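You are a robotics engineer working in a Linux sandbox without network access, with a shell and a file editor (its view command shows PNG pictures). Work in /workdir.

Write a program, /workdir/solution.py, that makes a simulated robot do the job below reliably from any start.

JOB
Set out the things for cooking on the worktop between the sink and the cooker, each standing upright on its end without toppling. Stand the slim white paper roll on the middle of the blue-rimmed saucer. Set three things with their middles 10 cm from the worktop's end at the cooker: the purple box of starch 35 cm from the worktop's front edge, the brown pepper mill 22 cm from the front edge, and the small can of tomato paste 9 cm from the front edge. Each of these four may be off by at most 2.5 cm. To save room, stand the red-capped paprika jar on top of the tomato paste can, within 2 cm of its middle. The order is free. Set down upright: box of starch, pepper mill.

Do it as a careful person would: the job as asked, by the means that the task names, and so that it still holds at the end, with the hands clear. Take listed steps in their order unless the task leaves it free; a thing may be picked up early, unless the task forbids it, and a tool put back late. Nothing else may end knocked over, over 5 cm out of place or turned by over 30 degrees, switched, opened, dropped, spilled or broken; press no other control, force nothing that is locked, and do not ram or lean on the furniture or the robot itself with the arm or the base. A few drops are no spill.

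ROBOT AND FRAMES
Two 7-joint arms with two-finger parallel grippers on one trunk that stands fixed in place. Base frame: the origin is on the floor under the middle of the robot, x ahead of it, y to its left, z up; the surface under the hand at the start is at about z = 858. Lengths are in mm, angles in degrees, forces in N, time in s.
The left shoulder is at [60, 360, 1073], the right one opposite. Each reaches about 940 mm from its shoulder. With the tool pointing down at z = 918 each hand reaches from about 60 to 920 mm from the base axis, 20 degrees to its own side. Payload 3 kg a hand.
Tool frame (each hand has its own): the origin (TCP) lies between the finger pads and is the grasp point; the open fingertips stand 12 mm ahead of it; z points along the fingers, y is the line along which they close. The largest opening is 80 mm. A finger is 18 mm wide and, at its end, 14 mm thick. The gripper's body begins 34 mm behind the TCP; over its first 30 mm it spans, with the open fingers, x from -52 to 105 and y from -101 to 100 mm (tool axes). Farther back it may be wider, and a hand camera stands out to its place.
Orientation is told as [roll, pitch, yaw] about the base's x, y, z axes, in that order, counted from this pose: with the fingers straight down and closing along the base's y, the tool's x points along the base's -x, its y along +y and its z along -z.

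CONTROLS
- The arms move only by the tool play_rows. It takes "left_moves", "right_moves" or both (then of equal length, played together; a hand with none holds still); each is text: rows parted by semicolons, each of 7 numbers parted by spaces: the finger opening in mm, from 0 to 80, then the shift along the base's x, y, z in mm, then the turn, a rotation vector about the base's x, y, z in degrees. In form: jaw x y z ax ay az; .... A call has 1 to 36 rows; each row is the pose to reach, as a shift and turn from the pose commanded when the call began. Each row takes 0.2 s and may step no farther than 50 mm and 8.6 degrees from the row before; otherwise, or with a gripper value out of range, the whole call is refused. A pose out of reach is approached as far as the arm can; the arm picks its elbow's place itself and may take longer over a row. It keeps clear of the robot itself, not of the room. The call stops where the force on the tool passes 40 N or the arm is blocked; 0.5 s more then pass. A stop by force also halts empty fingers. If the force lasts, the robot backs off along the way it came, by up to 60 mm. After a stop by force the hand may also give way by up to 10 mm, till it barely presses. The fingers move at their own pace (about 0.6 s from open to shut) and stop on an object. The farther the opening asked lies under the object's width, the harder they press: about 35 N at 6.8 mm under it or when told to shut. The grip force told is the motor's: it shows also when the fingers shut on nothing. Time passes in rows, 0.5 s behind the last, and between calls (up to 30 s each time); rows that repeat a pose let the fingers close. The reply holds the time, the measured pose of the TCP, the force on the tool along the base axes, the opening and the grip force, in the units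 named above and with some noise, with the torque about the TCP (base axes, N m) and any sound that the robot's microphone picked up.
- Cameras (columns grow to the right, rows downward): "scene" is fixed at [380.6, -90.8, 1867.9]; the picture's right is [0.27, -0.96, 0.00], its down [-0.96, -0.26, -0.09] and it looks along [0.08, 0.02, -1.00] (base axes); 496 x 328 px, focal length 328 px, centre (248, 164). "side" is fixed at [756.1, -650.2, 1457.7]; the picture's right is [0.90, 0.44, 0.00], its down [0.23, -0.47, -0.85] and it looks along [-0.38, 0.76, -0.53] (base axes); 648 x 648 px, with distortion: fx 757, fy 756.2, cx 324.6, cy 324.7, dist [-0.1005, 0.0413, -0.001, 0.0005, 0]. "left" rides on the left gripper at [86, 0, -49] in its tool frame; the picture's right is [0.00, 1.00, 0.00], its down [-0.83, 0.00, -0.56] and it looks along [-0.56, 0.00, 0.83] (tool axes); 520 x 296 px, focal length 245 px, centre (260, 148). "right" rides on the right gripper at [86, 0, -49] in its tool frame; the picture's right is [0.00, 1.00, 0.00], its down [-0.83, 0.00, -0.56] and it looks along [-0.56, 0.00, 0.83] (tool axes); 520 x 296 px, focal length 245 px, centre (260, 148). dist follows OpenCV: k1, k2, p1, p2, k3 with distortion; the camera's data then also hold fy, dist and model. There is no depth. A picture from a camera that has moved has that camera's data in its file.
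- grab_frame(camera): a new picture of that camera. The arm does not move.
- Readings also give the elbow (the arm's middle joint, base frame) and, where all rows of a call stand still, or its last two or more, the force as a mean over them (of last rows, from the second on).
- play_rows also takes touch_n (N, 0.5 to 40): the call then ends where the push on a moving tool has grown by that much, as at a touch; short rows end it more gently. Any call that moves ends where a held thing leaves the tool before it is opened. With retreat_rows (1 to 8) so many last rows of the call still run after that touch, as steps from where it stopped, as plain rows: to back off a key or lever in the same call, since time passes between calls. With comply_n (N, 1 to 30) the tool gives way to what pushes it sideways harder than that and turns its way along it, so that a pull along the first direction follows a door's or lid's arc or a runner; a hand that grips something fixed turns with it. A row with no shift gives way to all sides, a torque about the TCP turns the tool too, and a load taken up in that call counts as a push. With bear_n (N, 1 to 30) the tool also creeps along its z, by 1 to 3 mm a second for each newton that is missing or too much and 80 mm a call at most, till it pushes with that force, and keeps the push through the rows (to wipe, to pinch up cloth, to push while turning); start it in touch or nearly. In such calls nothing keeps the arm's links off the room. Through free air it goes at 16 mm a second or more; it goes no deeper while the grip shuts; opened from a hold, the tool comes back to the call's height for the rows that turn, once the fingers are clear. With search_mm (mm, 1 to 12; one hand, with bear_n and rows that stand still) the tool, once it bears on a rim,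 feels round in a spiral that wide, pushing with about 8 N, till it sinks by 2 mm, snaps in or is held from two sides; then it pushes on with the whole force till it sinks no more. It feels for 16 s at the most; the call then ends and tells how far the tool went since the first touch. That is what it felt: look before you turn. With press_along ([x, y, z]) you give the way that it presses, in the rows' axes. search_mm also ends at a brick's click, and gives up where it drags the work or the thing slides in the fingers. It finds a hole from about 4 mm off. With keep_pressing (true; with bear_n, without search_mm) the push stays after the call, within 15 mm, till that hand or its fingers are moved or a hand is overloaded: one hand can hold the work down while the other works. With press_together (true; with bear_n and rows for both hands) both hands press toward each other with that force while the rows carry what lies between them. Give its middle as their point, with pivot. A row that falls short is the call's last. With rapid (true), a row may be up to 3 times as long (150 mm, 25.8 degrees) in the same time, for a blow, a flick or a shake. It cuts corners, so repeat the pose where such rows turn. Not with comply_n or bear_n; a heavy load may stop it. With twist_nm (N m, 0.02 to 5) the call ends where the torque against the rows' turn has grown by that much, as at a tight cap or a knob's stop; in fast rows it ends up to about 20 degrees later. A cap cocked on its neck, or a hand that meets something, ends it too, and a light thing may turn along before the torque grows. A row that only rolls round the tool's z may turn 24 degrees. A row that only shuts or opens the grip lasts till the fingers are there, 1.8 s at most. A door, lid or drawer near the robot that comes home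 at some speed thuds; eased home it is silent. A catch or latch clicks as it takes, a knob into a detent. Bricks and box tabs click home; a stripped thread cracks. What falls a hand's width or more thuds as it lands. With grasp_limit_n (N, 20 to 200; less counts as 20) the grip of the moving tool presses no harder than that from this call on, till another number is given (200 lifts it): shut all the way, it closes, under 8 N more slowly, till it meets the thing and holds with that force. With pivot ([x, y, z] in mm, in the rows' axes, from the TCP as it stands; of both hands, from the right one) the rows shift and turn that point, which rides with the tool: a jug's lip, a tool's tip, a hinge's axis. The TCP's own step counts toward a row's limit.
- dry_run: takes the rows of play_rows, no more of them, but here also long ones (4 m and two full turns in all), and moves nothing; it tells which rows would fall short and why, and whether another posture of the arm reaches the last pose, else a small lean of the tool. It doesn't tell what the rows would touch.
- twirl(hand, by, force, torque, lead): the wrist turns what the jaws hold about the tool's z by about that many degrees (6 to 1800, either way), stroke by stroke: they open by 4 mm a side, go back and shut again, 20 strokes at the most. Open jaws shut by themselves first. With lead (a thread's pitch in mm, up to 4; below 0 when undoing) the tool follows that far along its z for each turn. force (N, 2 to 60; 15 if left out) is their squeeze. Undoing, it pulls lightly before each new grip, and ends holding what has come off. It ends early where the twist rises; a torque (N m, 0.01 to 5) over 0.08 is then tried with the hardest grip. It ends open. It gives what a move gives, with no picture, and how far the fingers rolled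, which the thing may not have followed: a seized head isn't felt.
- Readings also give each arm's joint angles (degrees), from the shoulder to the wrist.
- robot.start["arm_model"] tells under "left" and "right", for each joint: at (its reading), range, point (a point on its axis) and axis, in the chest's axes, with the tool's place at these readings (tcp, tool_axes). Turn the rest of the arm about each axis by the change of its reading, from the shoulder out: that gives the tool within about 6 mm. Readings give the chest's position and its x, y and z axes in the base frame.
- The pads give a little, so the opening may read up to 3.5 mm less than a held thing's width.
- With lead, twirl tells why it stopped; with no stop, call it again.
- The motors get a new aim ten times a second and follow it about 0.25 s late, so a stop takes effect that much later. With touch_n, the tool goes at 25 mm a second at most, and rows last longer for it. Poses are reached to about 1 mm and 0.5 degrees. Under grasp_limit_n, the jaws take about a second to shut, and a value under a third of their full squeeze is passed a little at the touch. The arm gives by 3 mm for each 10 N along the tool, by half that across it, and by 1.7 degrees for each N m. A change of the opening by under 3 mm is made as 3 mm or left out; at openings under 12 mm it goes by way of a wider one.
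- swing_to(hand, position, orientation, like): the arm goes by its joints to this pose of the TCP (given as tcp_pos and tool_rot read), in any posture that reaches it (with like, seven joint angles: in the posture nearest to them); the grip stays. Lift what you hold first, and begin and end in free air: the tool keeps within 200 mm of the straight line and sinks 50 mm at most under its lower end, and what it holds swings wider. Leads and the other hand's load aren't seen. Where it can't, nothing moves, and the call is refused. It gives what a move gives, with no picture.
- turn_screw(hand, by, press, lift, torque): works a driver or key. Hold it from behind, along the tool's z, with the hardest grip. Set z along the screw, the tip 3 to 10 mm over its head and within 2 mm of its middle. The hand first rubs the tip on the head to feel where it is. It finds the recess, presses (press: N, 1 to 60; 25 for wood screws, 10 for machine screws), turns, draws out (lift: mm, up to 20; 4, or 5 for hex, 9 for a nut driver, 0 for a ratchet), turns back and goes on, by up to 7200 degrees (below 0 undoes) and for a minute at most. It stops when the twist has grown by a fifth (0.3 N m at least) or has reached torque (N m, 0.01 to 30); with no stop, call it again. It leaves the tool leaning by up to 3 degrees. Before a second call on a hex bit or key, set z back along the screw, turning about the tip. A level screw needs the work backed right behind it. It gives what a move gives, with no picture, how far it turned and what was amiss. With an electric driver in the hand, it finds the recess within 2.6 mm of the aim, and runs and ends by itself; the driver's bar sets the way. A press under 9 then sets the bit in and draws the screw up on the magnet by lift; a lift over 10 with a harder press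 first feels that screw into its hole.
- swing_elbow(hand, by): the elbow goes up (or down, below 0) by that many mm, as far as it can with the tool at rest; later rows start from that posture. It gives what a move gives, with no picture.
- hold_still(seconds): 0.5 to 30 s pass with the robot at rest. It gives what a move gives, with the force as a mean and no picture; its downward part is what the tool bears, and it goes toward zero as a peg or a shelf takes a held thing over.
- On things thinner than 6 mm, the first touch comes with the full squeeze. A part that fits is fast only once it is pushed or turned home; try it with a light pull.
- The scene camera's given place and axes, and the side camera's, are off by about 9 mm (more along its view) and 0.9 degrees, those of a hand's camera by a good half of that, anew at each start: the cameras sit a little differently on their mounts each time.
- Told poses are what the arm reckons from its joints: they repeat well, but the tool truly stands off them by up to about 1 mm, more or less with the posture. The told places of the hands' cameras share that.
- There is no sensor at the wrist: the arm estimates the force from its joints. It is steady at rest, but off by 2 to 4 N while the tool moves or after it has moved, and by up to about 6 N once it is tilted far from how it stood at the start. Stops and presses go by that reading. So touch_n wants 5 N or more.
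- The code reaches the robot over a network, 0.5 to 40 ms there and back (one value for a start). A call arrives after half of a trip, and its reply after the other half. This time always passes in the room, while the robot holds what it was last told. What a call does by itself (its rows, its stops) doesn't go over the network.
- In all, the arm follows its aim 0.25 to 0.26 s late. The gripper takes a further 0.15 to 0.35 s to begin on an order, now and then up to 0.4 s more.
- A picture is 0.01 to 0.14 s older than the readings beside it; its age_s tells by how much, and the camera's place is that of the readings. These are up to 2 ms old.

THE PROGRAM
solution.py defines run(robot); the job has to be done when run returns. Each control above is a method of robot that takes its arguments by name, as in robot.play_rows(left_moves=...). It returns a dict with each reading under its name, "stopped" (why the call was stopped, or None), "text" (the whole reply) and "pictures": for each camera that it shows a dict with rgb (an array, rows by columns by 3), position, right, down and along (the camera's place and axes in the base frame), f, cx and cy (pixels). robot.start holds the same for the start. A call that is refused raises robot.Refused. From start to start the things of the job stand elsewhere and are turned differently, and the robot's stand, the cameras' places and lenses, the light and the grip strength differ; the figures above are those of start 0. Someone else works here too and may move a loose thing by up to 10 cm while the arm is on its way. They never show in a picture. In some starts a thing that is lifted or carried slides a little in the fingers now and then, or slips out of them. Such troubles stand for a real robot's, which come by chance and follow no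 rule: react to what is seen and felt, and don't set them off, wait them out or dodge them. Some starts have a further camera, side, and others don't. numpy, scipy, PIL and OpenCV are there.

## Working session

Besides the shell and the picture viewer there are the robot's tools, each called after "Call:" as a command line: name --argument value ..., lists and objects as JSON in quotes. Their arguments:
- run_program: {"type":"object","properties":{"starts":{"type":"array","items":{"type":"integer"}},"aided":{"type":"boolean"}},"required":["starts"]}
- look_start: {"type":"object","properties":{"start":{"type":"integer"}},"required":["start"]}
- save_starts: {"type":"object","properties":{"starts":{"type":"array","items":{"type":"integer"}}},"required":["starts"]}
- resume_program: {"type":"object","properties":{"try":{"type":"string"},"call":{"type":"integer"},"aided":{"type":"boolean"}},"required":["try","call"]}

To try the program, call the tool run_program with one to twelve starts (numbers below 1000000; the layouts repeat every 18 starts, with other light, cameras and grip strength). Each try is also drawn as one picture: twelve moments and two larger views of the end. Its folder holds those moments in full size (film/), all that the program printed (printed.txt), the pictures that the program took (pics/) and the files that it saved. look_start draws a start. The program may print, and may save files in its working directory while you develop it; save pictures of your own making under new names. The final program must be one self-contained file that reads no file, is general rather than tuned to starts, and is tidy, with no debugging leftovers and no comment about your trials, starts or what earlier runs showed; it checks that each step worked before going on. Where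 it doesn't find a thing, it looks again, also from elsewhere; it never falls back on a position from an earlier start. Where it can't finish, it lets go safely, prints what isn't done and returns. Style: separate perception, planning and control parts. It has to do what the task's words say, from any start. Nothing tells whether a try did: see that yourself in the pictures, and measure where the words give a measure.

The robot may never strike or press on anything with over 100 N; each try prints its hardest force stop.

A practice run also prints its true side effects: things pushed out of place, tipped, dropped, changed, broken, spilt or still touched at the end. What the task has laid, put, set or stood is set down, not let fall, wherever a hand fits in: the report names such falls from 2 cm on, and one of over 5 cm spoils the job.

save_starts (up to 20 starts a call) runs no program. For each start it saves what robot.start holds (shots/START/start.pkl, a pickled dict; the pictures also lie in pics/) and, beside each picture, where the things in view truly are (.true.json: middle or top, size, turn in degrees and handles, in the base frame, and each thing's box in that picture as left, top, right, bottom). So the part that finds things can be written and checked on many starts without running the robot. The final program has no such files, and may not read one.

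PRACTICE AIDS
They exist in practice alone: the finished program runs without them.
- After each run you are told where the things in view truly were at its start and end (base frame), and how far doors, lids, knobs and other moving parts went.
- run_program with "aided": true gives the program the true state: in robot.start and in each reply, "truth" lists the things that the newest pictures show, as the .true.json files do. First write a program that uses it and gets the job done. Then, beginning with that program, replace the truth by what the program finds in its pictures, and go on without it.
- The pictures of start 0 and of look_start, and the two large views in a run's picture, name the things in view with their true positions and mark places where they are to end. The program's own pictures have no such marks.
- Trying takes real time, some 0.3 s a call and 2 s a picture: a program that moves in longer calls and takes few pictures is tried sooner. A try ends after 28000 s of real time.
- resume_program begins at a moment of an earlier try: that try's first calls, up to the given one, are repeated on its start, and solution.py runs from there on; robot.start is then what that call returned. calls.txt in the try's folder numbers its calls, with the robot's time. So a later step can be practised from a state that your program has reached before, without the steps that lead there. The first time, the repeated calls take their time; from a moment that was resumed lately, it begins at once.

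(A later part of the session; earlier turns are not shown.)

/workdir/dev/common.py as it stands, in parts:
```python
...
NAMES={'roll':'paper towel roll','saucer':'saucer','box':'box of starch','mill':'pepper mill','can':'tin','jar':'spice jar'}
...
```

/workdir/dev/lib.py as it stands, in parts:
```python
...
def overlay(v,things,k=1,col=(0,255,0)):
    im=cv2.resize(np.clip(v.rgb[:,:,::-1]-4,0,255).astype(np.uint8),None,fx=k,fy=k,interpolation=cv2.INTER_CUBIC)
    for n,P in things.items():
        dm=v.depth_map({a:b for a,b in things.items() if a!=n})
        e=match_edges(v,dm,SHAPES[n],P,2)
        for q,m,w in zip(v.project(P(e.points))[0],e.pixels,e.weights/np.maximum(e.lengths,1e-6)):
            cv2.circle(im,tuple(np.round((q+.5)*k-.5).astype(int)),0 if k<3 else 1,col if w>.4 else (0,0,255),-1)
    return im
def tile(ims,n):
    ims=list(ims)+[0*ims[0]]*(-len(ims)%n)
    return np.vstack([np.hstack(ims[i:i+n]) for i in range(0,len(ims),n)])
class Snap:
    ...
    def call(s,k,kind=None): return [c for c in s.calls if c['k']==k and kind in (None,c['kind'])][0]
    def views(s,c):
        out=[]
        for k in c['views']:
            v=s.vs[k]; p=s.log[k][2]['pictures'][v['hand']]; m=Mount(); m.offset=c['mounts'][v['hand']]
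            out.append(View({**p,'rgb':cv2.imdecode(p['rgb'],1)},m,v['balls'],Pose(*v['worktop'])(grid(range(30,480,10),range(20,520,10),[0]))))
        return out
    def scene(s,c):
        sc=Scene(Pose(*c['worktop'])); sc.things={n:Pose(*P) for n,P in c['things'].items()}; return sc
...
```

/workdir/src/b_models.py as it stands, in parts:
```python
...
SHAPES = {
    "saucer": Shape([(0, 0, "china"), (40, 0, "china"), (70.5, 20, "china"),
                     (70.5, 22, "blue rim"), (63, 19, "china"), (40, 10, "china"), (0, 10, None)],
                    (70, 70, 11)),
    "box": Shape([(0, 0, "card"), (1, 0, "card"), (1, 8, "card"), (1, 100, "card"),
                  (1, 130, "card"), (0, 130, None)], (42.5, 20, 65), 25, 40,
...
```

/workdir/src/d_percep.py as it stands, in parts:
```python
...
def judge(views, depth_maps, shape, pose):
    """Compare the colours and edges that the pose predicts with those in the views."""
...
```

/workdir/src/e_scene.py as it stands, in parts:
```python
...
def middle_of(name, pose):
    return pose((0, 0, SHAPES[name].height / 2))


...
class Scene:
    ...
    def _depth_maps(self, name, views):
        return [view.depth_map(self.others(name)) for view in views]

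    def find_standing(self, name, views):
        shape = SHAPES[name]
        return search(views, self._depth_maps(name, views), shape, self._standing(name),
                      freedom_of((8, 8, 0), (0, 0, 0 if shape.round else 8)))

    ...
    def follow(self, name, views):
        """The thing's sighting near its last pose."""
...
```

Call:
run_program --starts '[1,2,3,5,6,7]' --aided true

```text
start 1: the program ran to its end; ended at 445 s after 368 calls; force stops 0; side effects: none; picture: runs/005_start1/film.png
truly, at the start (base frame, mm): paper towel roll middle [714.0, -39.0, 975.0], turned -1.0 degrees; saucer middle [517.0, 176.0, 879.0], turned -140.0 degrees; box of starch middle [680.0, 90.0, 933.0], turned 180.0 degrees; sink worktop top [600.0, -20.0, 868.0], turned 180.0 degrees; pepper mill middle [670.0, 220.0, 958.0], turned 180.0 degrees; tin middle [468.0, -26.0, 903.0], turned 83.0 degrees; spice jar middle [637.0, -85.0, 915.0], turned 31.0 degrees; burner cap middle [513.0, -413.0, 876.0], turned -90.0 degrees; pan grate middle [633.0, -413.0, 874.0], turned -90.0 degrees; burner cap middle [753.0, -413.0, 876.0], turned -90.0 degrees; gas cooker ignition button middle [365.0, -343.0, 813.0], slid to -0.0 (shut 0.0, open 3.0); masher middle [949.0, -195.0, 1216.0], turned 0.0 degrees; gas cooker oven light button middle [365.0, -423.0, 813.0], slid to -0.0 (shut 0.0, open 3.0); skimmer middle [949.0, -100.0, 1206.0], turned 180.0 degrees; gas cooker timer middle [352.0, -348.0, 762.0], turned to 0.0 degrees (shut 0.0, open 240.0)
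truly, at the end (base frame, mm): paper towel roll middle [518.0, 176.0, 983.0], turned -3.0 degrees; saucer middle [517.0, 176.0, 879.0], turned -140.0 degrees; box of starch middle [739.0, -171.0, 933.0], turned -135.0 degrees; sink worktop top [600.0, -20.0, 868.0], turned 180.0 degrees; pepper mill middle [607.0, -169.0, 958.0], turned 165.0 degrees; tin middle [480.0, -171.0, 903.0], turned 83.0 degrees; spice jar middle [481.0, -172.0, 985.0], turned 31.0 degrees; burner cap middle [513.0, -413.0, 876.0], turned -90.0 degrees; pan grate middle [633.0, -413.0, 874.0], turned -90.0 degrees
truly, parts that move: gas cooker ignition button slides from 0 (shut) to 3 (open) mm: -0 at the start, -0 to -0 on the way, -0 at the end; gas cooker oven light button slides from 0 (shut) to 3 (open) mm: -0 at the start, -0 to -0 on the way, -0 at the end; gas cooker timer turns from 0 (shut) to 240 (open) degrees: 0 at the start, 0 to 0 on the way, 0 at the end; gas cooker oven knob turns from 0 (shut) to 270 (open) degrees: 0 at the start, 0 to 0 on the way, 0 at the end; cutlery chest top drawer slides from 0 (shut) to 366 (open) mm: 0 at the start, 0 to 0 on the way, 0 at the end; gas cooker front left knob turns from 0 (shut) to 160 (open) degrees: 0 at the start, 0 to 0 on the way, 0 at the end; mixer tap spout turns from -60 (shut) to 60 (open) degrees: 0 at the start, 0 to 0 on the way, 0 at the end; cold tap turns from 0 (shut) to 120 (open) degrees: 0 at the start, 0 to 0 on the way, 0 at the end
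Setback with the pepper mill: something has been moved.
Setback with the pepper mill: something has been moved.
Setback with the pepper mill: something has been moved.
Setback with the pepper mill: something has been moved.
Setback with the pepper mill: something has been moved.
Setback with the pepper mill: something has been moved.
Setback with the pepper mill: something has been moved.
Setback with the pepper mill: something has been moved.
Setback with the pepper mill: something has been moved.
Setback with the pepper mill: something has been moved.
Setback with the pepper mill: something has been moved.
Setback with the pepper mill: something has been moved.
All five things stand at their places.
calls 369 cpu 139

start 2: the program ran to its end; ended at 759 s after 621 calls; force stops 0; side effects: pepper mill tipped; picture: runs/005_start2/film.png
truly, at the start (base frame, mm): paper towel roll middle [777.0, -33.0, 975.0], turned -113.0 degrees; saucer middle [527.0, 130.0, 879.0], turned 173.0 degrees; box of starch middle [680.0, 90.0, 933.0], turned 180.0 degrees; sink worktop top [600.0, -20.0, 868.0], turned -180.0 degrees; pepper mill middle [638.0, 303.0, 958.0], turned 49.0 degrees; tin middle [557.0, -74.0, 903.0], turned 40.0 degrees; spice jar middle [682.0, -26.0, 915.0], turned 34.0 degrees; burner cap middle [513.0, -413.0, 876.0], turned -90.0 degrees; pan grate middle [633.0, -413.0, 874.0], turned -90.0 degrees; burner cap middle [753.0, -413.0, 876.0], turned -90.0 degrees; dish rag middle [821.0, 196.0, 880.0], its own corners [[839.0, 199.0, 870.0], [913.0, 102.0, 869.0], [717.0, 111.0, 901.0], [753.0, 288.0, 870.0]], 51% lying open
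truly, at the end (base frame, mm): paper towel roll middle [527.0, 129.0, 983.0], turned -112.0 degrees; saucer middle [527.0, 130.0, 879.0], turned 173.0 degrees; box of starch middle [739.0, -169.0, 933.0], turned -150.0 degrees; sink worktop top [600.0, -20.0, 868.0], turned -180.0 degrees; pepper mill middle [506.0, -212.0, 894.0], turned 116.0 degrees; tin middle [480.0, -169.0, 903.0], turned 41.0 degrees; spice jar middle [515.0, -9.0, 915.0], turned 128.0 degrees; burner cap middle [513.0, -413.0, 876.0], turned -90.0 degrees; cooker hood fan slider middle [498.0, -373.0, 1705.0], slid to 0.0 (shut 0.0, open 69.0); pan grate middle [633.0, -414.0, 874.0], turned -90.0 degrees
truly, parts that move: cooker hood fan slider slides from 0 (shut) to 69 (open) mm: 0 at the start, 0 to 0 on the way, 0 at the end; gas cooker timer turns from 0 (shut) to 240 (open) degrees: 0 at the start, 0 to 0 on the way, 0 at the end; cutlery chest top drawer slides from 0 (shut) to 366 (open) mm: 0 at the start, 0 to 0 on the way, 0 at the end; gas cooker oven knob turns from 0 (shut) to 270 (open) degrees: 0 at the start, 0 to 0 on the way, 0 at the end; gas cooker front left knob turns from 0 (shut) to 160 (open) degrees: 0 at the start, 0 to 0 on the way, 0 at the end; gas cooker back left knob turns from 0 (shut) to 160 (open) degrees: 0 at the start, 0 to 0 on the way, 0 at the end; cold tap turns from 0 (shut) to 120 (open) degrees: 0 at the start, 0 to 0 on the way, 0 at the end; mixer tap spout turns from -60 (shut) to 60 (open) degrees: 0 at the start, 0 to 0 on the way, 0 at the end
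Setback with the paprika jar: something has been moved.
Setback with the paprika jar: something has been moved.
Setback with the paprika jar: the right hand was stopped: stopped in row 7 (right hand): the held thing left the tool; the commanded pose is now the measured one.
Setback with the paprika jar: the right hand was stopped: stopped in row 2 (right hand): the held thing left the tool; the commanded pose is now the measured one.
Setback with the paprika jar: the right hand was stopped: stopped in row 6 (right hand): the held thing left the tool; the commanded pose is now the measured one.
Setback with the paprika jar: something has been moved.
Setback with the paprika jar: something has been moved.
Setback with the paprika jar: something has been moved.
Setback with the paprika jar: something has been moved.
Not done: the pepper mill, the paprika jar.
calls 622 cpu 243

start 3: the program ran to its end; ended at 331 s after 252 calls; force stops 0; side effects: none; picture: runs/005_start3/film.png
truly, at the start (base frame, mm): paper towel roll middle [675.0, -160.0, 975.0], turned 168.0 degrees; saucer middle [386.0, 156.0, 879.0], turned 108.0 degrees; box of starch middle [580.0, 90.0, 933.0], turned 180.0 degrees; sink worktop top [500.0, -20.0, 868.0], turned 180.0 degrees; pepper mill middle [563.0, 246.0, 958.0], turned -64.0 degrees; tin middle [581.0, -57.0, 903.0], turned 106.0 degrees; spice jar middle [333.0, 15.0, 915.0], turned -36.0 degrees; oven mitt middle [847.0, 184.0, 1237.0], turned 34.0 degrees; colander middle [824.0, 361.0, 1177.0], turned 176.0 degrees; turner middle [849.0, 100.0, 1204.0], turned 0.0 degrees; dish rag middle [722.0, 196.0, 880.0], its own corners [[739.0, 198.0, 870.0], [813.0, 102.0, 869.0], [617.0, 110.0, 901.0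], [653.0, 288.0, 870.0]], 51% lying open; ladle middle [854.0, -5.0, 1210.0], turned 180.0 degrees; mixer tap spout middle [757.0, 510.0, 1052.0], turned to 0.0 degrees (shut -60.0, open 60.0); burner cap middle [413.0, -413.0, 876.0], turned -90.0 degrees; masher middle [849.0, -195.0, 1216.0], turned 0.0 degrees; pan grate middle [533.0, -413.0, 874.0], turned -90.0 degrees
truly, at the end (base frame, mm): paper towel roll middle [387.0, 153.0, 983.0], turned -176.0 degrees; saucer middle [386.0, 156.0, 879.0], turned 108.0 degrees; box of starch middle [639.0, -171.0, 933.0], turned -180.0 degrees; sink worktop top [500.0, -20.0, 868.0], turned 180.0 degrees; pepper mill middle [508.0, -171.0, 958.0], turned -64.0 degrees; tin middle [379.0, -172.0, 903.0], turned 122.0 degrees; spice jar middle [380.0, -171.0, 985.0], turned -35.0 degrees; burner cap middle [413.0, -413.0, 876.0], turned -90.0 degrees; pan grate middle [533.0, -413.0, 874.0], turned -90.0 degrees
truly, parts that move: mixer tap spout turns from -60 (shut) to 60 (open) degrees: 0 at the start, 0 to 0 on the way, 0 at the end; gas cooker ignition button slides from 0 (shut) to 3 (open) mm: -0 at the start, -0 to -0 on the way, -0 at the end; cutlery chest top drawer slides from 0 (shut) to 366 (open) mm: 0 at the start, 0 to 0 on the way, 0 at the end; gas cooker timer turns from 0 (shut) to 240 (open) degrees: 0 at the start, 0 to 0 on the way, 0 at the end; gas cooker oven light button slides from 0 (shut) to 3 (open) mm: -0 at the start, -0 to -0 on the way, -0 at the end; gas cooker oven knob turns from 0 (shut) to 270 (open) degrees: 0 at the start, 0 to 0 on the way, 0 at the end; gas cooker hob cover turns from 0 (shut) to 92 (open) degrees: 91 at the start, 91 to 91 on the way, 91 at the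 end; cold tap turns from 0 (shut) to 120 (open) degrees: 0 at the start, 0 to 0 on the way, 0 at the end
All five things stand at their places.
calls 253 cpu 96

start 5: the program ran to its end; ended at 324 s after 250 calls; force stops 0; side effects: none; picture: runs/005_start5/film.png
truly, at the start (base frame, mm): paper towel roll middle [723.0, -215.0, 975.0], turned 20.0 degrees; saucer middle [518.0, 197.0, 879.0], turned -21.0 degrees; box of starch middle [680.0, 90.0, 933.0], turned 180.0 degrees; sink worktop top [600.0, -20.0, 868.0], turned 180.0 degrees; pepper mill middle [673.0, 281.0, 958.0], turned -173.0 degrees; tin middle [448.0, 12.0, 903.0], turned -119.0 degrees; spice jar middle [597.0, 11.0, 915.0], turned 122.0 degrees; masher middle [949.0, -195.0, 1216.0], turned 0.0 degrees; pan grate middle [633.0, -413.0, 874.0], turned -90.0 degrees; burner cap middle [513.0, -413.0, 876.0], turned -90.0 degrees; skimmer middle [949.0, -100.0, 1206.0], turned 180.0 degrees; burner cap middle [753.0, -413.0, 876.0], turned -90.0 degrees; gas cooker hob cover middle [923.0, -533.0, 1168.0], turned to 91.0 degrees (shut 0.0, open 92.0); dish rag middle [822.0, 196.0, 880.0], its own corners [[839.0, 198.0, 870.0], [913.0, 101.0, 869.0], [717.0, 110.0, 901.0], [753.0, 288.0, 870.0]], 51% lying open; kettle lid middle [753.0, -653.0, 1037.0], turned 80.0 degrees; ladle middle [954.0, -5.0, 1210.0], turned 180.0 degrees
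truly, at the end (base frame, mm): paper towel roll middle [519.0, 196.0, 983.0], turned 21.0 degrees; saucer middle [518.0, 197.0, 879.0], turned -21.0 degrees; box of starch middle [735.0, -175.0, 933.0], turned -135.0 degrees; sink worktop top [600.0, -20.0, 868.0], turned 180.0 degrees; pepper mill middle [606.0, -171.0, 958.0], turned -173.0 degrees; tin middle [475.0, -169.0, 903.0], turned -119.0 degrees; spice jar middle [476.0, -168.0, 985.0], turned 123.0 degrees; burner cap middle [513.0, -413.0, 876.0], turned -90.0 degrees
truly, parts that move: gas cooker hob cover turns from 0 (shut) to 92 (open) degrees: 91 at the start, 91 to 91 on the way, 91 at the end; gas cooker ignition button slides from 0 (shut) to 3 (open) mm: -0 at the start, -0 to -0 on the way, -0 at the end; gas cooker oven light button slides from 0 (shut) to 3 (open) mm: -0 at the start, -0 to -0 on the way, -0 at the end; cutlery chest top drawer slides from 0 (shut) to 366 (open) mm: 0 at the start, 0 to 0 on the way, 0 at the end; gas cooker timer turns from 0 (shut) to 240 (open) degrees: 0 at the start, 0 to 0 on the way, 0 at the end; gas cooker oven knob turns from 0 (shut) to 270 (open) degrees: 0 at the start, 0 to 0 on the way, 0 at the end; gas cooker front left knob turns from 0 (shut) to 160 (open) degrees: 0 at the start, 0 to 0 on the way, 0 at the end; mixer tap spout turns from -60 (shut) to 60 (open) degrees: 0 at the start, 0 to 0 on the way, 0 at the end
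All five things stand at their places.
calls 251 cpu 93

start 6: the program ran to its end; ended at 321 s after 254 calls; force stops 0; side effects: none; picture: runs/005_start6/film.png
truly, at the start (base frame, mm): paper towel roll middle [553.0, -140.0, 975.0], turned 48.0 degrees; saucer middle [449.0, 187.0, 879.0], turned 172.0 degrees; box of starch middle [630.0, 90.0, 933.0], turned 180.0 degrees; sink worktop top [550.0, -20.0, 868.0], turned 180.0 degrees; pepper mill middle [600.0, 161.0, 958.0], turned 31.0 degrees; tin middle [590.0, -28.0, 903.0], turned 120.0 degrees; spice jar middle [390.0, 49.0, 915.0], turned 17.0 degrees; colander middle [874.0, 361.0, 1177.0], turned 176.0 degrees; masher middle [899.0, -195.0, 1216.0], turned 0.0 degrees; oven mitt middle [897.0, 184.0, 1237.0], turned 34.0 degrees; skimmer middle [899.0, -100.0, 1206.0], turned 180.0 degrees; turner middle [899.0, 100.0, 1204.0], turned 0.0 degrees; mixer tap spout middle [807.0, 510.0, 1052.0], turned to 0.0 degrees (shut -60.0, open 60.0); pan grate middle [583.0, -413.0, 874.0], turned -90.0 degrees; burner cap middle [463.0, -413.0, 876.0], turned -90.0 degrees; dish rag middle [772.0, 196.0, 880.0], its own corners [[789.0, 198.0, 870.0], [863.0, 102.0, 869.0], [667.0, 110.0, 901.0], [703.0, 288.0, 870.0]], 51% lying open
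truly, at the end (base frame, mm): paper towel roll middle [449.0, 188.0, 983.0], turned 48.0 degrees; saucer middle [449.0, 187.0, 879.0], turned 172.0 degrees; box of starch middle [690.0, -171.0, 933.0], turned -135.0 degrees; sink worktop top [550.0, -20.0, 868.0], turned 180.0 degrees; pepper mill middle [561.0, -171.0, 958.0], turned 46.0 degrees; tin middle [431.0, -170.0, 903.0], turned 106.0 degrees; spice jar middle [431.0, -170.0, 985.0], turned 22.0 degrees; burner cap middle [463.0, -413.0, 876.0], turned -90.0 degrees
truly, parts that move: mixer tap spout turns from -60 (shut) to 60 (open) degrees: 0 at the start, 0 to 0 on the way, 0 at the end; gas cooker hob cover turns from 0 (shut) to 92 (open) degrees: 91 at the start, 91 to 91 on the way, 91 at the end; gas cooker ignition button slides from 0 (shut) to 3 (open) mm: -0 at the start, -0 to -0 on the way, -0 at the end; cutlery chest top drawer slides from 0 (shut) to 366 (open) mm: 0 at the start, 0 to 0 on the way, 0 at the end; gas cooker timer turns from 0 (shut) to 240 (open) degrees: 0 at the start, 0 to 0 on the way, 0 at the end; gas cooker oven knob turns from 0 (shut) to 270 (open) degrees: 0 at the start, 0 to 0 on the way, 0 at the end; gas cooker front left knob turns from 0 (shut) to 160 (open) degrees: 0 at the start, 0 to 0 on the way, 0 at the end; gas cooker back left knob turns from 0 (shut) to 160 (open) degrees: 0 at the start, 0 to 0 on the way, 0 at the end
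All five things stand at their places.
calls 255 cpu 89

start 7: the program ran to its end; ended at 316 s after 250 calls; force stops 0; side effects: none; picture: runs/005_start7/film.png
truly, at the start (base frame, mm): paper towel roll middle [677.0, -106.0, 975.0], turned 53.0 degrees; saucer middle [535.0, 177.0, 879.0], turned -1.0 degrees; box of starch middle [680.0, 90.0, 933.0], turned 180.0 degrees; sink worktop top [600.0, -20.0, 868.0], turned 180.0 degrees; pepper mill middle [659.0, 206.0, 958.0], turned -59.0 degrees; tin middle [447.0, -20.0, 903.0], turned -136.0 degrees; spice jar middle [630.0, -3.0, 915.0], turned -143.0 degrees; pan grate middle [633.0, -413.0, 874.0], turned -90.0 degrees; colander middle [924.0, 361.0, 1177.0], turned 176.0 degrees; dish rag middle [822.0, 196.0, 880.0], its own corners [[839.0, 198.0, 870.0], [913.0, 101.0, 869.0], [717.0, 110.0, 901.0], [753.0, 288.0, 870.0]], 51% lying open; burner cap middle [513.0, -413.0, 876.0], turned -90.0 degrees; burner cap middle [753.0, -413.0, 876.0], turned -90.0 degrees; ladle middle [954.0, -5.0, 1210.0], turned 180.0 degrees; skimmer middle [949.0, -100.0, 1206.0], turned 180.0 degrees; gas cooker hob cover middle [923.0, -533.0, 1168.0], turned to 91.0 degrees (shut 0.0, open 92.0); mixer tap spout middle [857.0, 510.0, 1052.0], turned to 0.0 degrees (shut -60.0, open 60.0)
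truly, at the end (base frame, mm): paper towel roll middle [536.0, 174.0, 983.0], turned 53.0 degrees; saucer middle [535.0, 177.0, 879.0], turned -1.0 degrees; box of starch middle [739.0, -171.0, 933.0], turned -135.0 degrees; sink worktop top [600.0, -20.0, 868.0], turned 180.0 degrees; pepper mill middle [610.0, -170.0, 958.0], turned -44.0 degrees; tin middle [480.0, -170.0, 903.0], turned -136.0 degrees; spice jar middle [481.0, -170.0, 985.0], turned -144.0 degrees; burner cap middle [513.0, -413.0, 876.0], turned -90.0 degrees
truly, parts that move: gas cooker hob cover turns from 0 (shut) to 92 (open) degrees: 91 at the start, 91 to 91 on the way, 91 at the end; mixer tap spout turns from -60 (shut) to 60 (open) degrees: 0 at the start, 0 to 0 on the way, 0 at the end; gas cooker ignition button slides from 0 (shut) to 3 (open) mm: -0 at the start, -0 to -0 on the way, -0 at the end; gas cooker timer turns from 0 (shut) to 240 (open) degrees: 0 at the start, 0 to 0 on the way, 0 at the end; cutlery chest top drawer slides from 0 (shut) to 366 (open) mm: 0 at the start, 0 to 0 on the way, 0 at the end; gas cooker oven knob turns from 0 (shut) to 270 (open) degrees: 0 at the start, 0 to 0 on the way, 0 at the end; gas cooker front left knob turns from 0 (shut) to 160 (open) degrees: 0 at the start, 0 to 0 on the way, 0 at the end; gas cooker back left knob turns from 0 (shut) to 160 (open) degrees: 0 at the start, 0 to 0 on the way, 0 at the end
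All five things stand at their places.
calls 251 cpu 90
```

```bash
cd /workdir/dev; export OMP_NUM_THREADS=1; (python replay.py ../runs/005_start1 > o1.txt 2>&1 &  python replay.py ../runs/005_start2 > o2.txt 2>&1; wait); head -30 o1.txt | cut -c1-200; echo ......; sed -n '/== .* jar/,$p' o2.txt | cut -c1-230 | head -120
```

```text
== [30] can right pick [467.8 -27.3 912.6  15.    0. ] place [ 479.8 -170.6  912.6   15.    -0. ] final True
  [45] right ['touch_n'] pos [468.  -26.1 912.3] F [-0.1  1.6 -0.2] open 80.0 grip 0.0 stopped: None
  [48] right ['grasp_limit_n'] pos [468.1 -26.1 912.5] F [-0.3  1.5 -0.2] open 53.9 grip 24.0 stopped: None
  [49] right ['grasp_limit_n'] pos [468.1 -26.1 912.5] F [ 0.1  2.  -0.4] open 53.9 grip 24.0 stopped: None
[52] held can q0.59 s1.4 err [-0.9 -0.2  2.3] tilt 1.0; kept err [0.1 0.5 0.7] true tilt 0 foot z 895
[55] held can q0.58 s1.5 err [-1.4 -0.8  2.2] tilt 1.3; kept err [-0.3 -0.1  0.5] true tilt 0 foot z 895
  [57] right ['touch_n'] pos [ 480.5 -170.7  912.1] F [ 1.3  2.2 -1.6] open 53.9 grip 23.8 stopped: stopped in row 16 (right hand): the force on the tool changed by as much as was asked; the commanded
[59] held can q0.57 s1.4 err [-0.8 -0.5  2.2] tilt 1.6; kept err [0.5 0.3 0.1] true tilt 0 foot z 870
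== [66] roll right pick [ 713.4  -38.7 1057.6   15.     0. ] place [ 517.1  174.5 1067.6   15.    -0. ] final True
  [81] right ['touch_n'] pos [ 714.5  -40.  1057.4] F [-0.5  2.2 -0.2] open 80.0 grip 0.0 stopped: None
  [84] right ['grasp_limit_n'] pos [ 714.7  -40.1 1058.1] F [-0.4  2.1  2.1] open 47.3 grip 22.6 stopped: None
  [85] right ['grasp_limit_n'] pos [ 714.8  -40.4 1058.1] F [-0.3  1.4  2.3] open 47.3 grip 22.2 stopped: None
[88] held roll q0.85 s1.4 err [ 0.1 -0.3  0.2] tilt 0.3; kept err [ 0.5 -0.8  1.1] true tilt 1 foot z 893
[91] held roll q0.81 s1.4 err [-0.4 -0.5  0.5] tilt 0.2; kept err [ 0.2 -0.6  0.9] true tilt 0 foot z 893
[94] held roll q0.83 s1.4 err [ 0.2 -0.9  0.4] tilt 0.3; kept err [ 0.6 -1.2  1. ] true tilt 0 foot z 893
[97] held roll q0.87 s1.4 err [-0.6 -0.5  1.3] tilt 0.5; kept err [ 0.2 -0.9  1.7] true tilt 1 foot z 894
[100] held roll q0.82 s1.4 err [-0.   0.2  0.3] tilt 0.3; kept err [ 0.4 -0.2  0.7] true tilt 0 foot z 915
[103] held roll q0.80 s1.4 err [-0.6 -1.1  2. ] tilt 0.3; kept err [ 0.  -0.7  1. ] true tilt 0 foot z 914
  [105] right ['touch_n'] pos [ 517.7  175.3 1065.1] F [0.5 1.8 0.8] open 47.3 grip 22.9 stopped: stopped in row 23 (right hand): the force on the tool changed by as much as was asked; the commanded p
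[107] held roll q0.78 s1.4 err [ 0.2 -0.9 -0.1] tilt 0.3; kept err [ 0.9 -0.8  0.6] true tilt 0 foot z 875
== [114] jar right pick [637.2 -87.6 937.6  15.    0. ] place [ 480.3 -172.6 1007.6   15.    -0. ] final True
[124] 2 roll:e5 mv2 tilt0
[127] 2 roll:e5 mv0 tilt0
  [129] right ['touch_n'] pos [637.  -85.1 938.3] F [-0.2  2.1 -1.1] open 80.0 grip 0.1 stopped: None
  [132] right ['grasp_limit_n'] pos [636.8 -84.9 938.4] F [ 0.1  1.7 -0.7] open 49.9 grip 0.1 stopped: None
  [133] right ['grasp_limit_n'] pos [636.8 -84.9 938.4] F [ 0.   1.9 -0.7] open 47.0 grip 23.1 stopped: None
[136] held jar q0.81 s0.7 err [1.4 0.3 1. ] tilt 1.8; kept err [0.5 0.5 1.4] true tilt 1 foot z 895
[136] 2 roll:e5 mv0 tilt0
[139] held jar q0.82 s0.8 err [1.7 0.3 0.4] tilt 2.2; kept err [0.2 0.4 1.5] true tilt 0 foot z 892
[139] 2 roll:e5 mv0 tilt0
......
== [205] jar right pick [680.8 -26.4 937.7   0.    0. ] place [ 479.6 -171.  1007.7    0.    -0. ] final True
[212] 2 roll:e10 mv9 tilt0
Setback with the paprika jar: something has been moved.
[215] 2 roll:e5 mv6 tilt0
== [215] jar right pick [680.7 -27.4 937.7   0.    0. ] place [ 479.9 -170.7 1007.7    0.    -0. ] final True
[222] 2 roll:e4 mv1 tilt0
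[225] 2 roll:e6 mv3 tilt0
[228] 2 mill:e22 mv22 tilt0; roll:e6 mv0 tilt0
Setback with the paprika jar: something has been moved.
[231] 2 mill:e1 mv22 tilt0; roll:e4 mv2 tilt0
== [231] jar right pick [680.7 -27.  937.7   0.    0. ] place [ 479.9 -170.5 1007.7    0.    -0. ] final True
[238] 2 roll:e4 mv1 tilt0
[241] 2 roll:e4 mv4 tilt0
[244] 2 roll:e6 mv2 tilt0
[247] 2 roll:e6 mv0 tilt0
  [249] right ['touch_n'] pos [680.7 -25.5 938.3] F [ 0.5 -0.2 -0.6] open 79.8 grip 0.2 stopped: None
  [252] right ['grasp_limit_n'] pos [680.7 -25.5 938.2] F [ 0.6 -0.5 -0.6] open 47.1 grip 21.2 stopped: None
  [253] right ['grasp_limit_n'] pos [680.7 -25.8 938.3] F [-0.2 -0.5 -0.6] open 46.7 grip 21.8 stopped: None
[256] held jar q0.79 s1.7 err [ 0.6  0.1 -0.6] tilt 0.9; kept err [-1.6 -0.6  1.4] true tilt 0 foot z 892
[256] 2 mill:e101 mv100 tilt0; roll:e6 mv0 tilt0
[259] held jar q0.80 s1.2 err [ 1.1  0.6 -2. ] tilt 0.4; kept err [-1.5 -0.2  0.8] true tilt 0 foot z 891
[259] 2 mill:e7 mv269 tilt87; roll:e6 mv0 tilt0
[262] held jar q0.80 s1.5 err [ 0.2 -0.1 -0.4] tilt 0.7; kept err [-1.9 -0.3  1.7] true tilt 0 foot z 937
[262] 2 mill:e6 mv2 tilt87; roll:e6 mv1 tilt0
[265] held jar q0.77 s1.4 err [ 0.7  0.7 -0.1] tilt 0.9; kept err [-1.2  0.1  1.4] true tilt 0 foot z 962
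[265] 2 box:e8 mv7 tilt0; mill:e4 mv5 tilt87; roll:e5 mv0 tilt0
[268] held jar q0.79 s1.4 err [0.2 0.2 0.2] tilt 1.6; kept err [-1.1 -0.2  1.7] true tilt 0 foot z 962
[268] 2 box:e6 mv2 tilt0; mill:e6 mv5 tilt88; roll:e5 mv0 tilt0
  [270] right ['touch_n'] pos [ 480.  -168.9 1008.9] F [ 0.6  0.3 -0.7] open 46.7 grip 21.7 stopped: stopped in row 16 (right hand): the force on the tool changed by as much as was asked; the commanded pose now lies on the row's l
[272] held jar q0.82 s1.4 err [-0.3  0.7 -0.3] tilt 1.1; kept err [-2.   0.1  1.4] true tilt 0 foot z 938
[272] 2 box:e5 mv1 tilt0; mill:e6 mv1 tilt89; roll:e6 mv0 tilt0
[276] 2 box:e2 mv6 tilt0; mill:e6 mv1 tilt89; roll:e5 mv0 tilt0
[279] 2 mill:e2 mv6 tilt90; roll:e4 mv2 tilt0
== [279] jar right pick [ 480.8 -170.5 1007.7   15.     0. ] place [558.8 -39.9 937.7  15.   -0. ] final False
[286] 2 mill:e6 mv5 tilt89; roll:e4 mv0 tilt0
  [288] right ['touch_n'] pos [ 480.  -168.6 1008. ] F [ 0.1 -0.6 -0.5] open 79.8 grip 0.0 stopped: None
  [291] right ['grasp_limit_n'] pos [ 480.  -168.3 1008.1] F [-0.3  0.2 -0.2] open 47.1 grip 21.6 stopped: None
  [292] right ['grasp_limit_n'] pos [ 480.  -168.3 1008.1] F [ 0.   0.  -0.3] open 46.7 grip 22.3 stopped: None
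[295] held jar q0.75 s1.2 err [ 0.4 -0.   1.6] tilt 1.6; kept err [-0.8 -0.7  0.8] true tilt 0 foot z 964
[295] 2 mill:e6 mv1 tilt89
[298] held jar q0.78 s1.2 err [-0.5 -0.4  3. ] tilt 0.7; kept err [-1.2 -0.6  1.4] true tilt 0 foot z 965
[298] 2 mill:e3 mv5 tilt89; roll:e5 mv3 tilt0
[301] held jar q0.84 s0.9 err [0.7 0.4 2.5] tilt 0.8; kept err [-0.7 -0.1  1.3] true tilt 0 foot z 895
[301] 2 roll:e5 mv1 tilt0
[304] held jar q0.80 s0.8 err [ 2.   0.4 -2.3] tilt 0.5; kept err [-1.1 -0.3  0.9] true tilt 0 foot z 890
[304] 2 roll:e6 mv1 tilt0
  [306] right ['touch_n'] pos [559.2 -39.7 937.9] F [ 0.1  0.  -1.5] open 46.7 grip 21.9 stopped: stopped in row 18 (right hand): the force on the tool changed by as much as was asked; the commanded pose now lies on the row's line
[308] held jar q0.80 s0.7 err [0.6 0.4 1.1] tilt 1.3; kept err [-0.7  0.3  0.4] true tilt 0 foot z 870
[308] 2 roll:e6 mv0 tilt0
[312] 2 roll:e5 mv1 tilt0
[316] 2 mill:e1 mv5 tilt91; roll:e4 mv2 tilt0
== [316] jar right pick [559.3 -41.2 937.7  15.    0. ] place [ 479.1 -168.9 1007.7   15.    -0. ] final True
[320] 2 roll:e4 mv2 tilt0
[323] 2 roll:e4 mv1 tilt0
[326] 2 roll:e5 mv1 tilt0
[329] 2 roll:e5 mv0 tilt0
  [331] right ['touch_n'] pos [559.4 -40.2 937.5] F [ 2.  -0.1 -0.4] open 79.8 grip 0.0 stopped: None
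  [334] right ['grasp_limit_n'] pos [559.2 -40.  937.8] F [ 0.4 -0.5 -0.3] open 46.7 grip 21.9 stopped: None
  [335] right ['grasp_limit_n'] pos [559.2 -39.8 937.9] F [ 0.  -0.6  0.5] open 46.7 grip 22.4 stopped: None
[338] held jar q0.80 s0.9 err [ 0.4  0.2 -1.2] tilt 0.8; kept err [-1.  -0.2  0.3] true tilt 0 foot z 892
[338] 2 roll:e6 mv7 tilt0
[341] held jar q0.83 s1.1 err [ 0.4 -0.5  1.9] tilt 1.0; kept err [-0.9 -0.7  0.6] true tilt 0 foot z 894
[341] 2 roll:e5 mv1 tilt0
[344] held jar q0.77 s1.2 err [0.4 0.2 1.7] tilt 0.9; kept err [-0.7 -0.3  0.7] true tilt 0 foot z 965
[344] 2 mill:e3 mv6 tilt88; roll:e6 mv1 tilt0
[347] held jar q0.76 s1.2 err [-0.1  0.3  2.8] tilt 0.5; kept err [-0.9  0.4  1.3] true tilt 0 foot z 965
[347] 2 box:e7 mv9 tilt0; mill:e6 mv5 tilt89; roll:e6 mv0 tilt0
[350] held jar q0.75 s1.2 err [0.  0.6 1.9] tilt 0.7; kept err [-1.2  0.3  0.8] true tilt 0 foot z 964
[350] 2 box:e6 mv2 tilt0; mill:e6 mv1 tilt89; roll:e6 mv0 tilt0
  [352] right ['touch_n'] pos [ 480.4 -168.3 1007.8] F [ 0.3  0.  -0.7] open 46.7 grip 21.6 stopped: stopped in row 17 (right hand): the force on the tool changed by as much as was asked; the commanded pose now lies on the row's l
[354] held jar q0.78 s1.2 err [0.5 0.1 1.4] tilt 1.1; kept err [-0.5 -0.3  0.3] true tilt 0 foot z 940
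[354] 2 box:e5 mv1 tilt0; mill:e6 mv1 tilt89; roll:e6 mv0 tilt0
[358] 2 box:e2 mv6 tilt0; mill:e6 mv2 tilt90; roll:e4 mv4 tilt0
[361] 2 mill:e1 mv6 tilt90
== [361] jar right pick [ 479.6 -170.3 1007.7   15.     0. ] place [558.8 -39.9 937.7  15.   -0. ] final False
[368] 2 roll:e4 mv0 tilt0
  [370] right ['touch_n'] pos [ 479.  -167.9 1008. ] F [-0.3 -0.3 -0.6] open 79.8 grip 0.0 stopped: None
  [373] right ['grasp_limit_n'] pos [ 479.  -167.8 1008.1] F [-0.3 -0.2 -0.5] open 47.1 grip 11.4 stopped: None
  [374] right ['grasp_limit_n'] pos [ 479.  -167.7 1008.2] F [ 0.  -0.5 -0.8] open 46.7 grip 22.1 stopped: None
[377] held jar q0.77 s1.2 err [-0.9  0.2  2.1] tilt 0.5; kept err [-1.5 -0.2  0.7] true tilt 0 foot z 966
[377] 2 mill:e4 mv1 tilt89; roll:e4 mv0 tilt0
[380] held jar q0.77 s1.2 err [-0.1 -0.3  1.8] tilt 0.6; kept err [-1.1 -0.3  1. ] true tilt 0 foot z 964
[380] 2 mill:e7 mv4 tilt88; roll:e5 mv3 tilt0
  [381] right [] pos [545.2 -60.  975.6] F [ 0.2 -0.7 -0.3] open 27.7 grip 0.0 stopped: stopped in row 7 (right hand): the held thing left the tool; the commanded pose is now the measured one
Setback with the paprika jar: the right hand was stopped: stopped in row 7 (right hand): the held thing left the tool; the commanded pose is now the measured one.
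[385] 2 jar:e2 mv65 tilt0; mill:e5 mv2 tilt89; roll:e5 mv0 tilt0
[389] 2 mill:e2 mv6 tilt90; roll:e4 mv2 tilt0
== [389] jar right pick [539.  -72.4 937.7  15.    0. ] place [ 480.  -168.8 1007.7   15.    -0. ] final True
[393] 2 roll:e4 mv1 tilt0
[396] 2 roll:e4 mv1 tilt0
[399] 2 roll:e5 mv1 tilt0
[402] 2 roll:e5 mv0 tilt0
  [404] right ['touch_n'] pos [539.4 -71.5 938.5] F [-0.2 -0.6 -0.7] open 79.4 grip 0.1 stopped: None
  [407] right ['grasp_limit_n'] pos [538.8 -71.4 938. ] F [-1.4 -1.6  0.2] open 50.5 grip 0.1 stopped: None
  [408] right ['grasp_limit_n'] pos [538.9 -71.5 937.9] F [-1.4 -1.4  0.3] open 46.7 grip 22.0 stopped: None
  [409] right ['grasp_limit_n'] pos [538.9 -71.5 937.9] F [-1.2 -1.5  0.4] open 46.7 grip 21.5 stopped: None
[412] held jar q0.82 s1.2 err [ 0.9  0.8 -0.2] tilt 1.0; kept err [-0.8 -0.1  1.3] true tilt 0 foot z 892
[412] 2 mill:e3 mv5 tilt90; roll:e5 mv5 tilt0
[415] held jar q0.79 s1.2 err [-0.3 -0.1  2.7] tilt 0.8; kept err [-1.1 -0.3  0.9] true tilt 0 foot z 966
[415] 2 mill:e5 mv5 tilt88; roll:e5 mv1 tilt0
[418] held jar q0.78 s1.2 err [-0.5 -0.3  3.3] tilt 0.6; kept err [-1.  -0.4  1. ] true tilt 0 foot z 966
[418] 2 mill:e5 mv3 tilt89; roll:e6 mv1 tilt0
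  [419] right [] pos [ 480.  -168.9 1032.6] F [ 0.7 -0.7 -1.2] open 41.0 grip 0.6 stopped: stopped in row 2 (right hand): the held thing left the tool; the commanded pose is now the measured one
Setback with the paprika jar: the right hand was stopped: stopped in row 2 (right hand): the held thing left the tool; the commanded pose is now the measured one.
[423] 2 mill:e4 mv1 tilt89; roll:e5 mv0 tilt0
[426] 2 mill:e2 mv4 tilt90; roll:e4 mv3 tilt0
== [426] jar right pick [ 480.8 -170.1 1007.7   15.     0. ] place [558.8 -39.9 937.7  15.   -0. ] final False
[430] 2 roll:e4 mv2 tilt0
[433] 2 roll:e4 mv0 tilt0
  [435] right ['touch_n'] pos [ 480.8 -168.  1008.2] F [ 0.4 -0.9  0.1] open 79.8 grip 0.1 stopped: None
[437] 2 jar:e3 mv4 tilt0
  [438] right ['grasp_limit_n'] pos [ 480.9 -168.2 1008.3] F [ 0.5 -0.2 -0.3] open 52.4 grip 0.1 stopped: None
  [439] right ['grasp_limit_n'] pos [ 480.9 -168.  1008.5] F [ 1.3 -0.2  2.7] open 46.7 grip 21.8 stopped: None
  [440] right ['grasp_limit_n'] pos [ 480.9 -168.  1008.5] F [1.4 0.  2.6] open 46.7 grip 21.5 stopped: None
[443] held jar q0.77 s1.2 err [-0.6 -0.4  2.8] tilt 1.1; kept err [-0.9 -0.3  1.2] true tilt 1 foot z 965
[443] 2 box:e3 mv5 tilt0; roll:e4 mv1 tilt0
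  [444] right [] pos [ 510.4 -130.  1033.5] F [-0.1 -0.5 -0.2] open 37.2 grip 0.0 stopped: stopped in row 6 (right hand): the held thing left the tool; the commanded pose is now the measured one
Setback with the paprika jar: the right hand was stopped: stopped in row 6 (right hand): the held thing left the tool; the commanded pose is now the measured one.
[448] 2 jar:e3 mv175 tilt91; mill:e1 mv5 tilt90; roll:e4 mv0 tilt0
== [448] jar right pick [489.3 -32.8 891.7 101.9 -15. ] place [ 479.5 -169.1 1009.7   30.    75.5] final True
```

View /workdir/runs/005_start2/film.png

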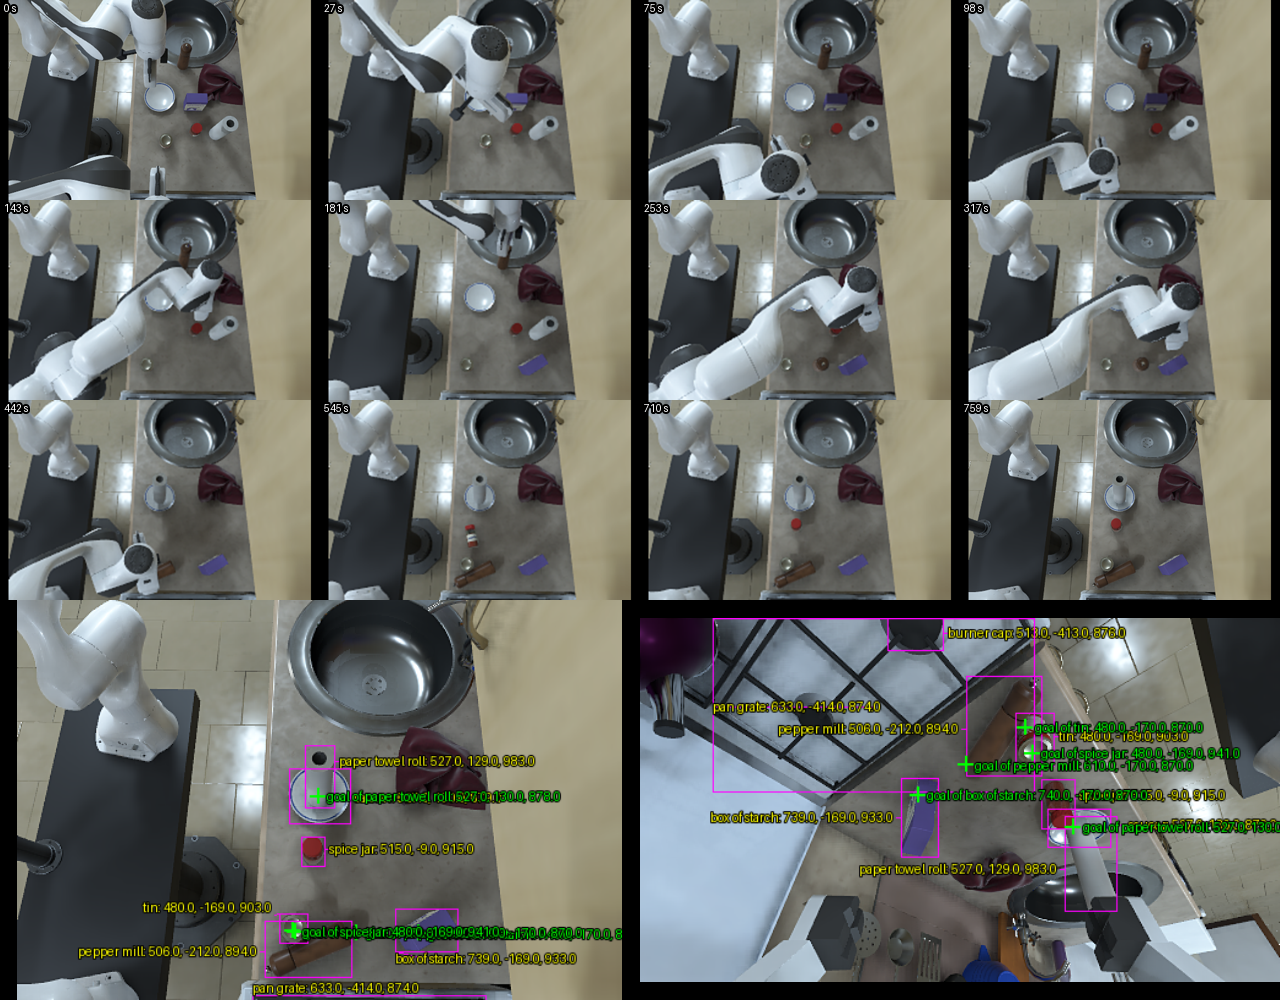

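```bash
cd /workdir/dev; export OMP_NUM_THREADS=1; sed -n '/== .448. jar/,$p' o2.txt | grep -v 'roll:e[3-6] mv[0-4] tilt0$' | cut -c1-200 | head -50; echo ....; grep -B1 Setback o1.txt | head -8; (for s in 1 2 3; do python snap.py ../runs/005_start$s; done & for s in 5 6 7; do python snap.py ../runs/005_start$s; done; wait); ls ../runs/005*/snap.pkl
```

```text
< truncated: earlier output is in /tmp/bash_jobs.1000/c1b4eb8fce19/stdout >
-0.6 -0.4 -2. ] open 47.1 grip 23.0 stopped: None
  [468] right ['grasp_limit_n'] pos [490.2 -30.9 892.1] F [-0.3  0.2 -1.9] open 47.1 grip 22.4 stopped: None
[471] held jar q0.52 s1.6 err [ 0.3 -0.4 -3.4] tilt 90.4; kept err [ 0.3 -1.2  0.1] true tilt 90 foot z 914
[474] held jar q0.68 s1.9 err [-1.1 -2.8 -2.2] tilt 61.5; kept err [-1.3 -1.5 -0.4] true tilt 63 foot z 907
[477] held jar q0.62 s1.9 err [-0.6 -0.8 -2.3] tilt 30.6; kept err [-0.7 -0.4 -0.2] true tilt 33 foot z 947
[480] held jar q0.58 s1.9 err [-0.1  0.1 -3.7] tilt 18.2; kept err [-0.8 -0.1 -1.2] true tilt 21 foot z 965
[480] 2 mill:e6 mv4 tilt90; roll:e5 mv7 tilt0
[483] held jar q0.50 s1.8 err [-3.6 -0.6 -0.7] tilt 0.8; kept err [-1.  -0.1 -1.4] true tilt 1 foot z 964
[483] 2 mill:e7 mv1 tilt90; roll:LOST
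[486] held jar q0.49 s1.9 err [ 0.8  2.7 -0.8] tilt 1.8; kept err [-0.2 -0.8 -1.3] true tilt 1 foot z 965
[486] 2 mill:e7 mv2 tilt90; roll:e363 mv359 tilt0
[489] held jar q0.47 s1.8 err [ 3.5 -3.8 -1.5] tilt 3.3; kept err [ 0.  -0.7 -1.1] true tilt 1 foot z 963
[489] 2 mill:e7 mv1 tilt90; roll:e215 mv364 tilt91
[492] held jar q0.46 s1.8 err [ 2.7 -2.2 -1.4] tilt 4.1; kept err [ 0.5 -0.6 -0.9] true tilt 1 foot z 964
[492] 2 mill:e7 mv2 tilt90; roll:e6 mv307 tilt0
[495] held jar q0.44 s1.8 err [-0.4 -0.8 -1.9] tilt 1.5; kept err [ 0.2 -0.2 -0.4] true tilt 1 foot z 962
  [497] right ['touch_n'] pos [ 478.2 -170.7 1008.5] F [-0.1 -3.3 -2. ] open 47.1 grip 22.5 stopped: stopped in row 17 (right hand): the force on the tool changed by as much as was asked; the commande
[499] held jar q0.42 s1.6 err [ 5.   1.7 -1.6] tilt 1.0; kept err [ 0.2  0.4 -1. ] true tilt 1 foot z 937
== [506] jar right pick [ 476.6 -171.8 1007.7   15.     0. ] place [558.8 -39.9 937.7  15.   -0. ] final False
  [515] right ['touch_n'] pos [ 476.6 -170.4 1007.7] F [-0.2 -1.2 -0.3] open 80.2 grip 0.0 stopped: None
  [518] right ['grasp_limit_n'] pos [ 476.6 -170.3 1007.7] F [ 0.  -1.2 -0.4] open 50.2 grip 0.1 stopped: None
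  [519] right ['grasp_limit_n'] pos [ 476.6 -170.4 1007.7] F [-0.2 -1.2 -0.4] open 46.7 grip 21.3 stopped: None
  [520] right ['grasp_limit_n'] pos [ 476.6 -170.3 1007.7] F [-0.3 -1.2 -0.4] open 46.7 grip 21.9 stopped: None
[523] held jar q0.74 s1.2 err [0.3 0.7 1.8] tilt 1.4; kept err [-0.7  0.1  0.7] true tilt 0 foot z 964
[526] held jar q0.73 s1.2 err [0.9 0.4 1.3] tilt 1.3; kept err [-0.7 -0.2  0.3] true tilt 0 foot z 965
[529] held jar q0.86 s0.9 err [1.1 0.3 1.1] tilt 1.4; kept err [-0.1 -0.3  0.2] true tilt 0 foot z 895
[532] held jar q0.85 s0.7 err [0.5 0.4 1.1] tilt 1.5; kept err [-0.8 -0.5  0.5] true tilt 0 foot z 895
  [534] right ['touch_n'] pos [559.2 -39.9 937.7] F [ 0.5 -0.9  0.2] open 46.7 grip 22.2 stopped: stopped in row 16 (right hand): the force on the tool changed by as much as was asked; the commanded p
[536] held jar q0.83 s0.8 err [ 2.2  1.2 -3.2] tilt 0.6; kept err [-0.9  0.1  0.2] true tilt 0 foot z 865
== [544] jar right pick [558.8 -41.4 937.7  15.    0. ] place [ 479.5 -169.  1007.7   15.    -0. ] final True
Setback with the paprika jar: something has been moved.
== [564] jar right pick [513.8 -10.7 937.7  45.    0. ] place [ 479.5 -168.9 1007.7   30.    -0. ] final True
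[571] 2 roll:e6 mv5 tilt0
[574] 2 roll:e4 mv6 tilt0
Setback with the paprika jar: something has been moved.
== [581] jar right pick [513.7 -10.9 937.7  45.    0. ] place [ 479.3 -169.1 1007.7   30.    -0. ] final True
Setback with the paprika jar: something has been moved.
== [601] jar right pick [513.7 -10.7 937.7  45.    0. ] place [ 479.6 -169.  1007.7   30.    -0. ] final True
[608] 2 roll:e6 mv5 tilt0
[611] 2 roll:e4 mv6 tilt0
Setback with the paprika jar: something has been moved.
Not done: the pepper mill, the paprika jar.
....
[163] 2 roll:e6 mv9 tilt0
Setback with the pepper mill: something has been moved.
--
[173] 2 roll:e6 mv9 tilt0
Setback with the pepper mill: something has been moved.
--
[183] 2 roll:e6 mv9 tilt0
Setback with the pepper mill: something has been moved.
Still running in the background as job /tmp/bash_jobs.1000/c1b4eb8fce19 (pid 2607).
```

```bash
cd /workdir/dev; export OMP_NUM_THREADS=1; cat > t9.py <<'EOF'
from lib import *
import sys
np.set_printoptions(precision=1,suppress=True,linewidth=200)
ims=[]
for run,k,n in [a.split(':') for a in sys.argv[1:]]:
    S=Snap('../runs/'+run);c=S.call(int(k),'update');vs=S.views(c);sc=S.scene(c)
    old=sc.follow(n,vs);b=sc.find_standing(n,vs);T=c['truth'][NAMES[n]]['centre']
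    print(run,k,n,'prior err',middle_of(n,sc.things[n])-T)
    for lab,g in (('old',old),('best',b)):
        per=[judge([v],sc._depth_maps(n,[v]),SHAPES[n],g.pose) for v in vs]
        print('  ',lab,middle_of(n,g.pose)-T,'q%.2f s%.2f'%(g.quality,g.shown),['%.2f/%.2f'%(p.quality,p.shown) for p in per])
    ims+=[overlay(v,{**sc.things,n:b.pose},2)[::1] for v in vs]
cv2.imwrite('m1.png',cv2.resize(tile(ims,2),None,fx=.75,fy=.75,interpolation=cv2.INTER_AREA))
EOF
python t9.py 005_start2:256:mill 005_start2:228:mill 005_start2:486:roll 005_start1:163:roll
```

```text
005_start2 256 mill prior err [ 1.9 -1.1  0.7]
   old [ 2.7 -0.8  0.7] q0.61 s0.82 ['0.55/0.66', '0.85/0.17']
   best [ 23.4 -67.1   0.7] q0.67 s0.80 ['0.67/0.80', '0.00/0.00']
005_start2 228 mill prior err [0.8 0.2 0.7]
   old [ 0.9 -0.3  0.7] q0.69 s0.82 ['0.69/0.80', '0.55/0.02']
   best [  5.5 -17.6   0.7] q0.73 s0.88 ['0.73/0.84', '0.52/0.03']
005_start2 486 roll prior err [-1.1 -3.7  3.2]
   old [-1.5 -2.1  3.2] q0.47 s1.71 ['0.75/1.00', '0.09/0.71']
   best [-135.2 -336.9   -6.8] q0.57 s1.00 ['0.57/1.00', '0.00/0.00']
005_start1 163 roll prior err [-1.6  4.1  3.1]
   old [-2.2 -5.2  3.1] q0.84 s1.67 ['0.83/0.67', '0.85/1.00']
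   best [-2.2 -6.   3.1] q0.84 s1.67 ['0.84/0.67', '0.85/1.00']
```

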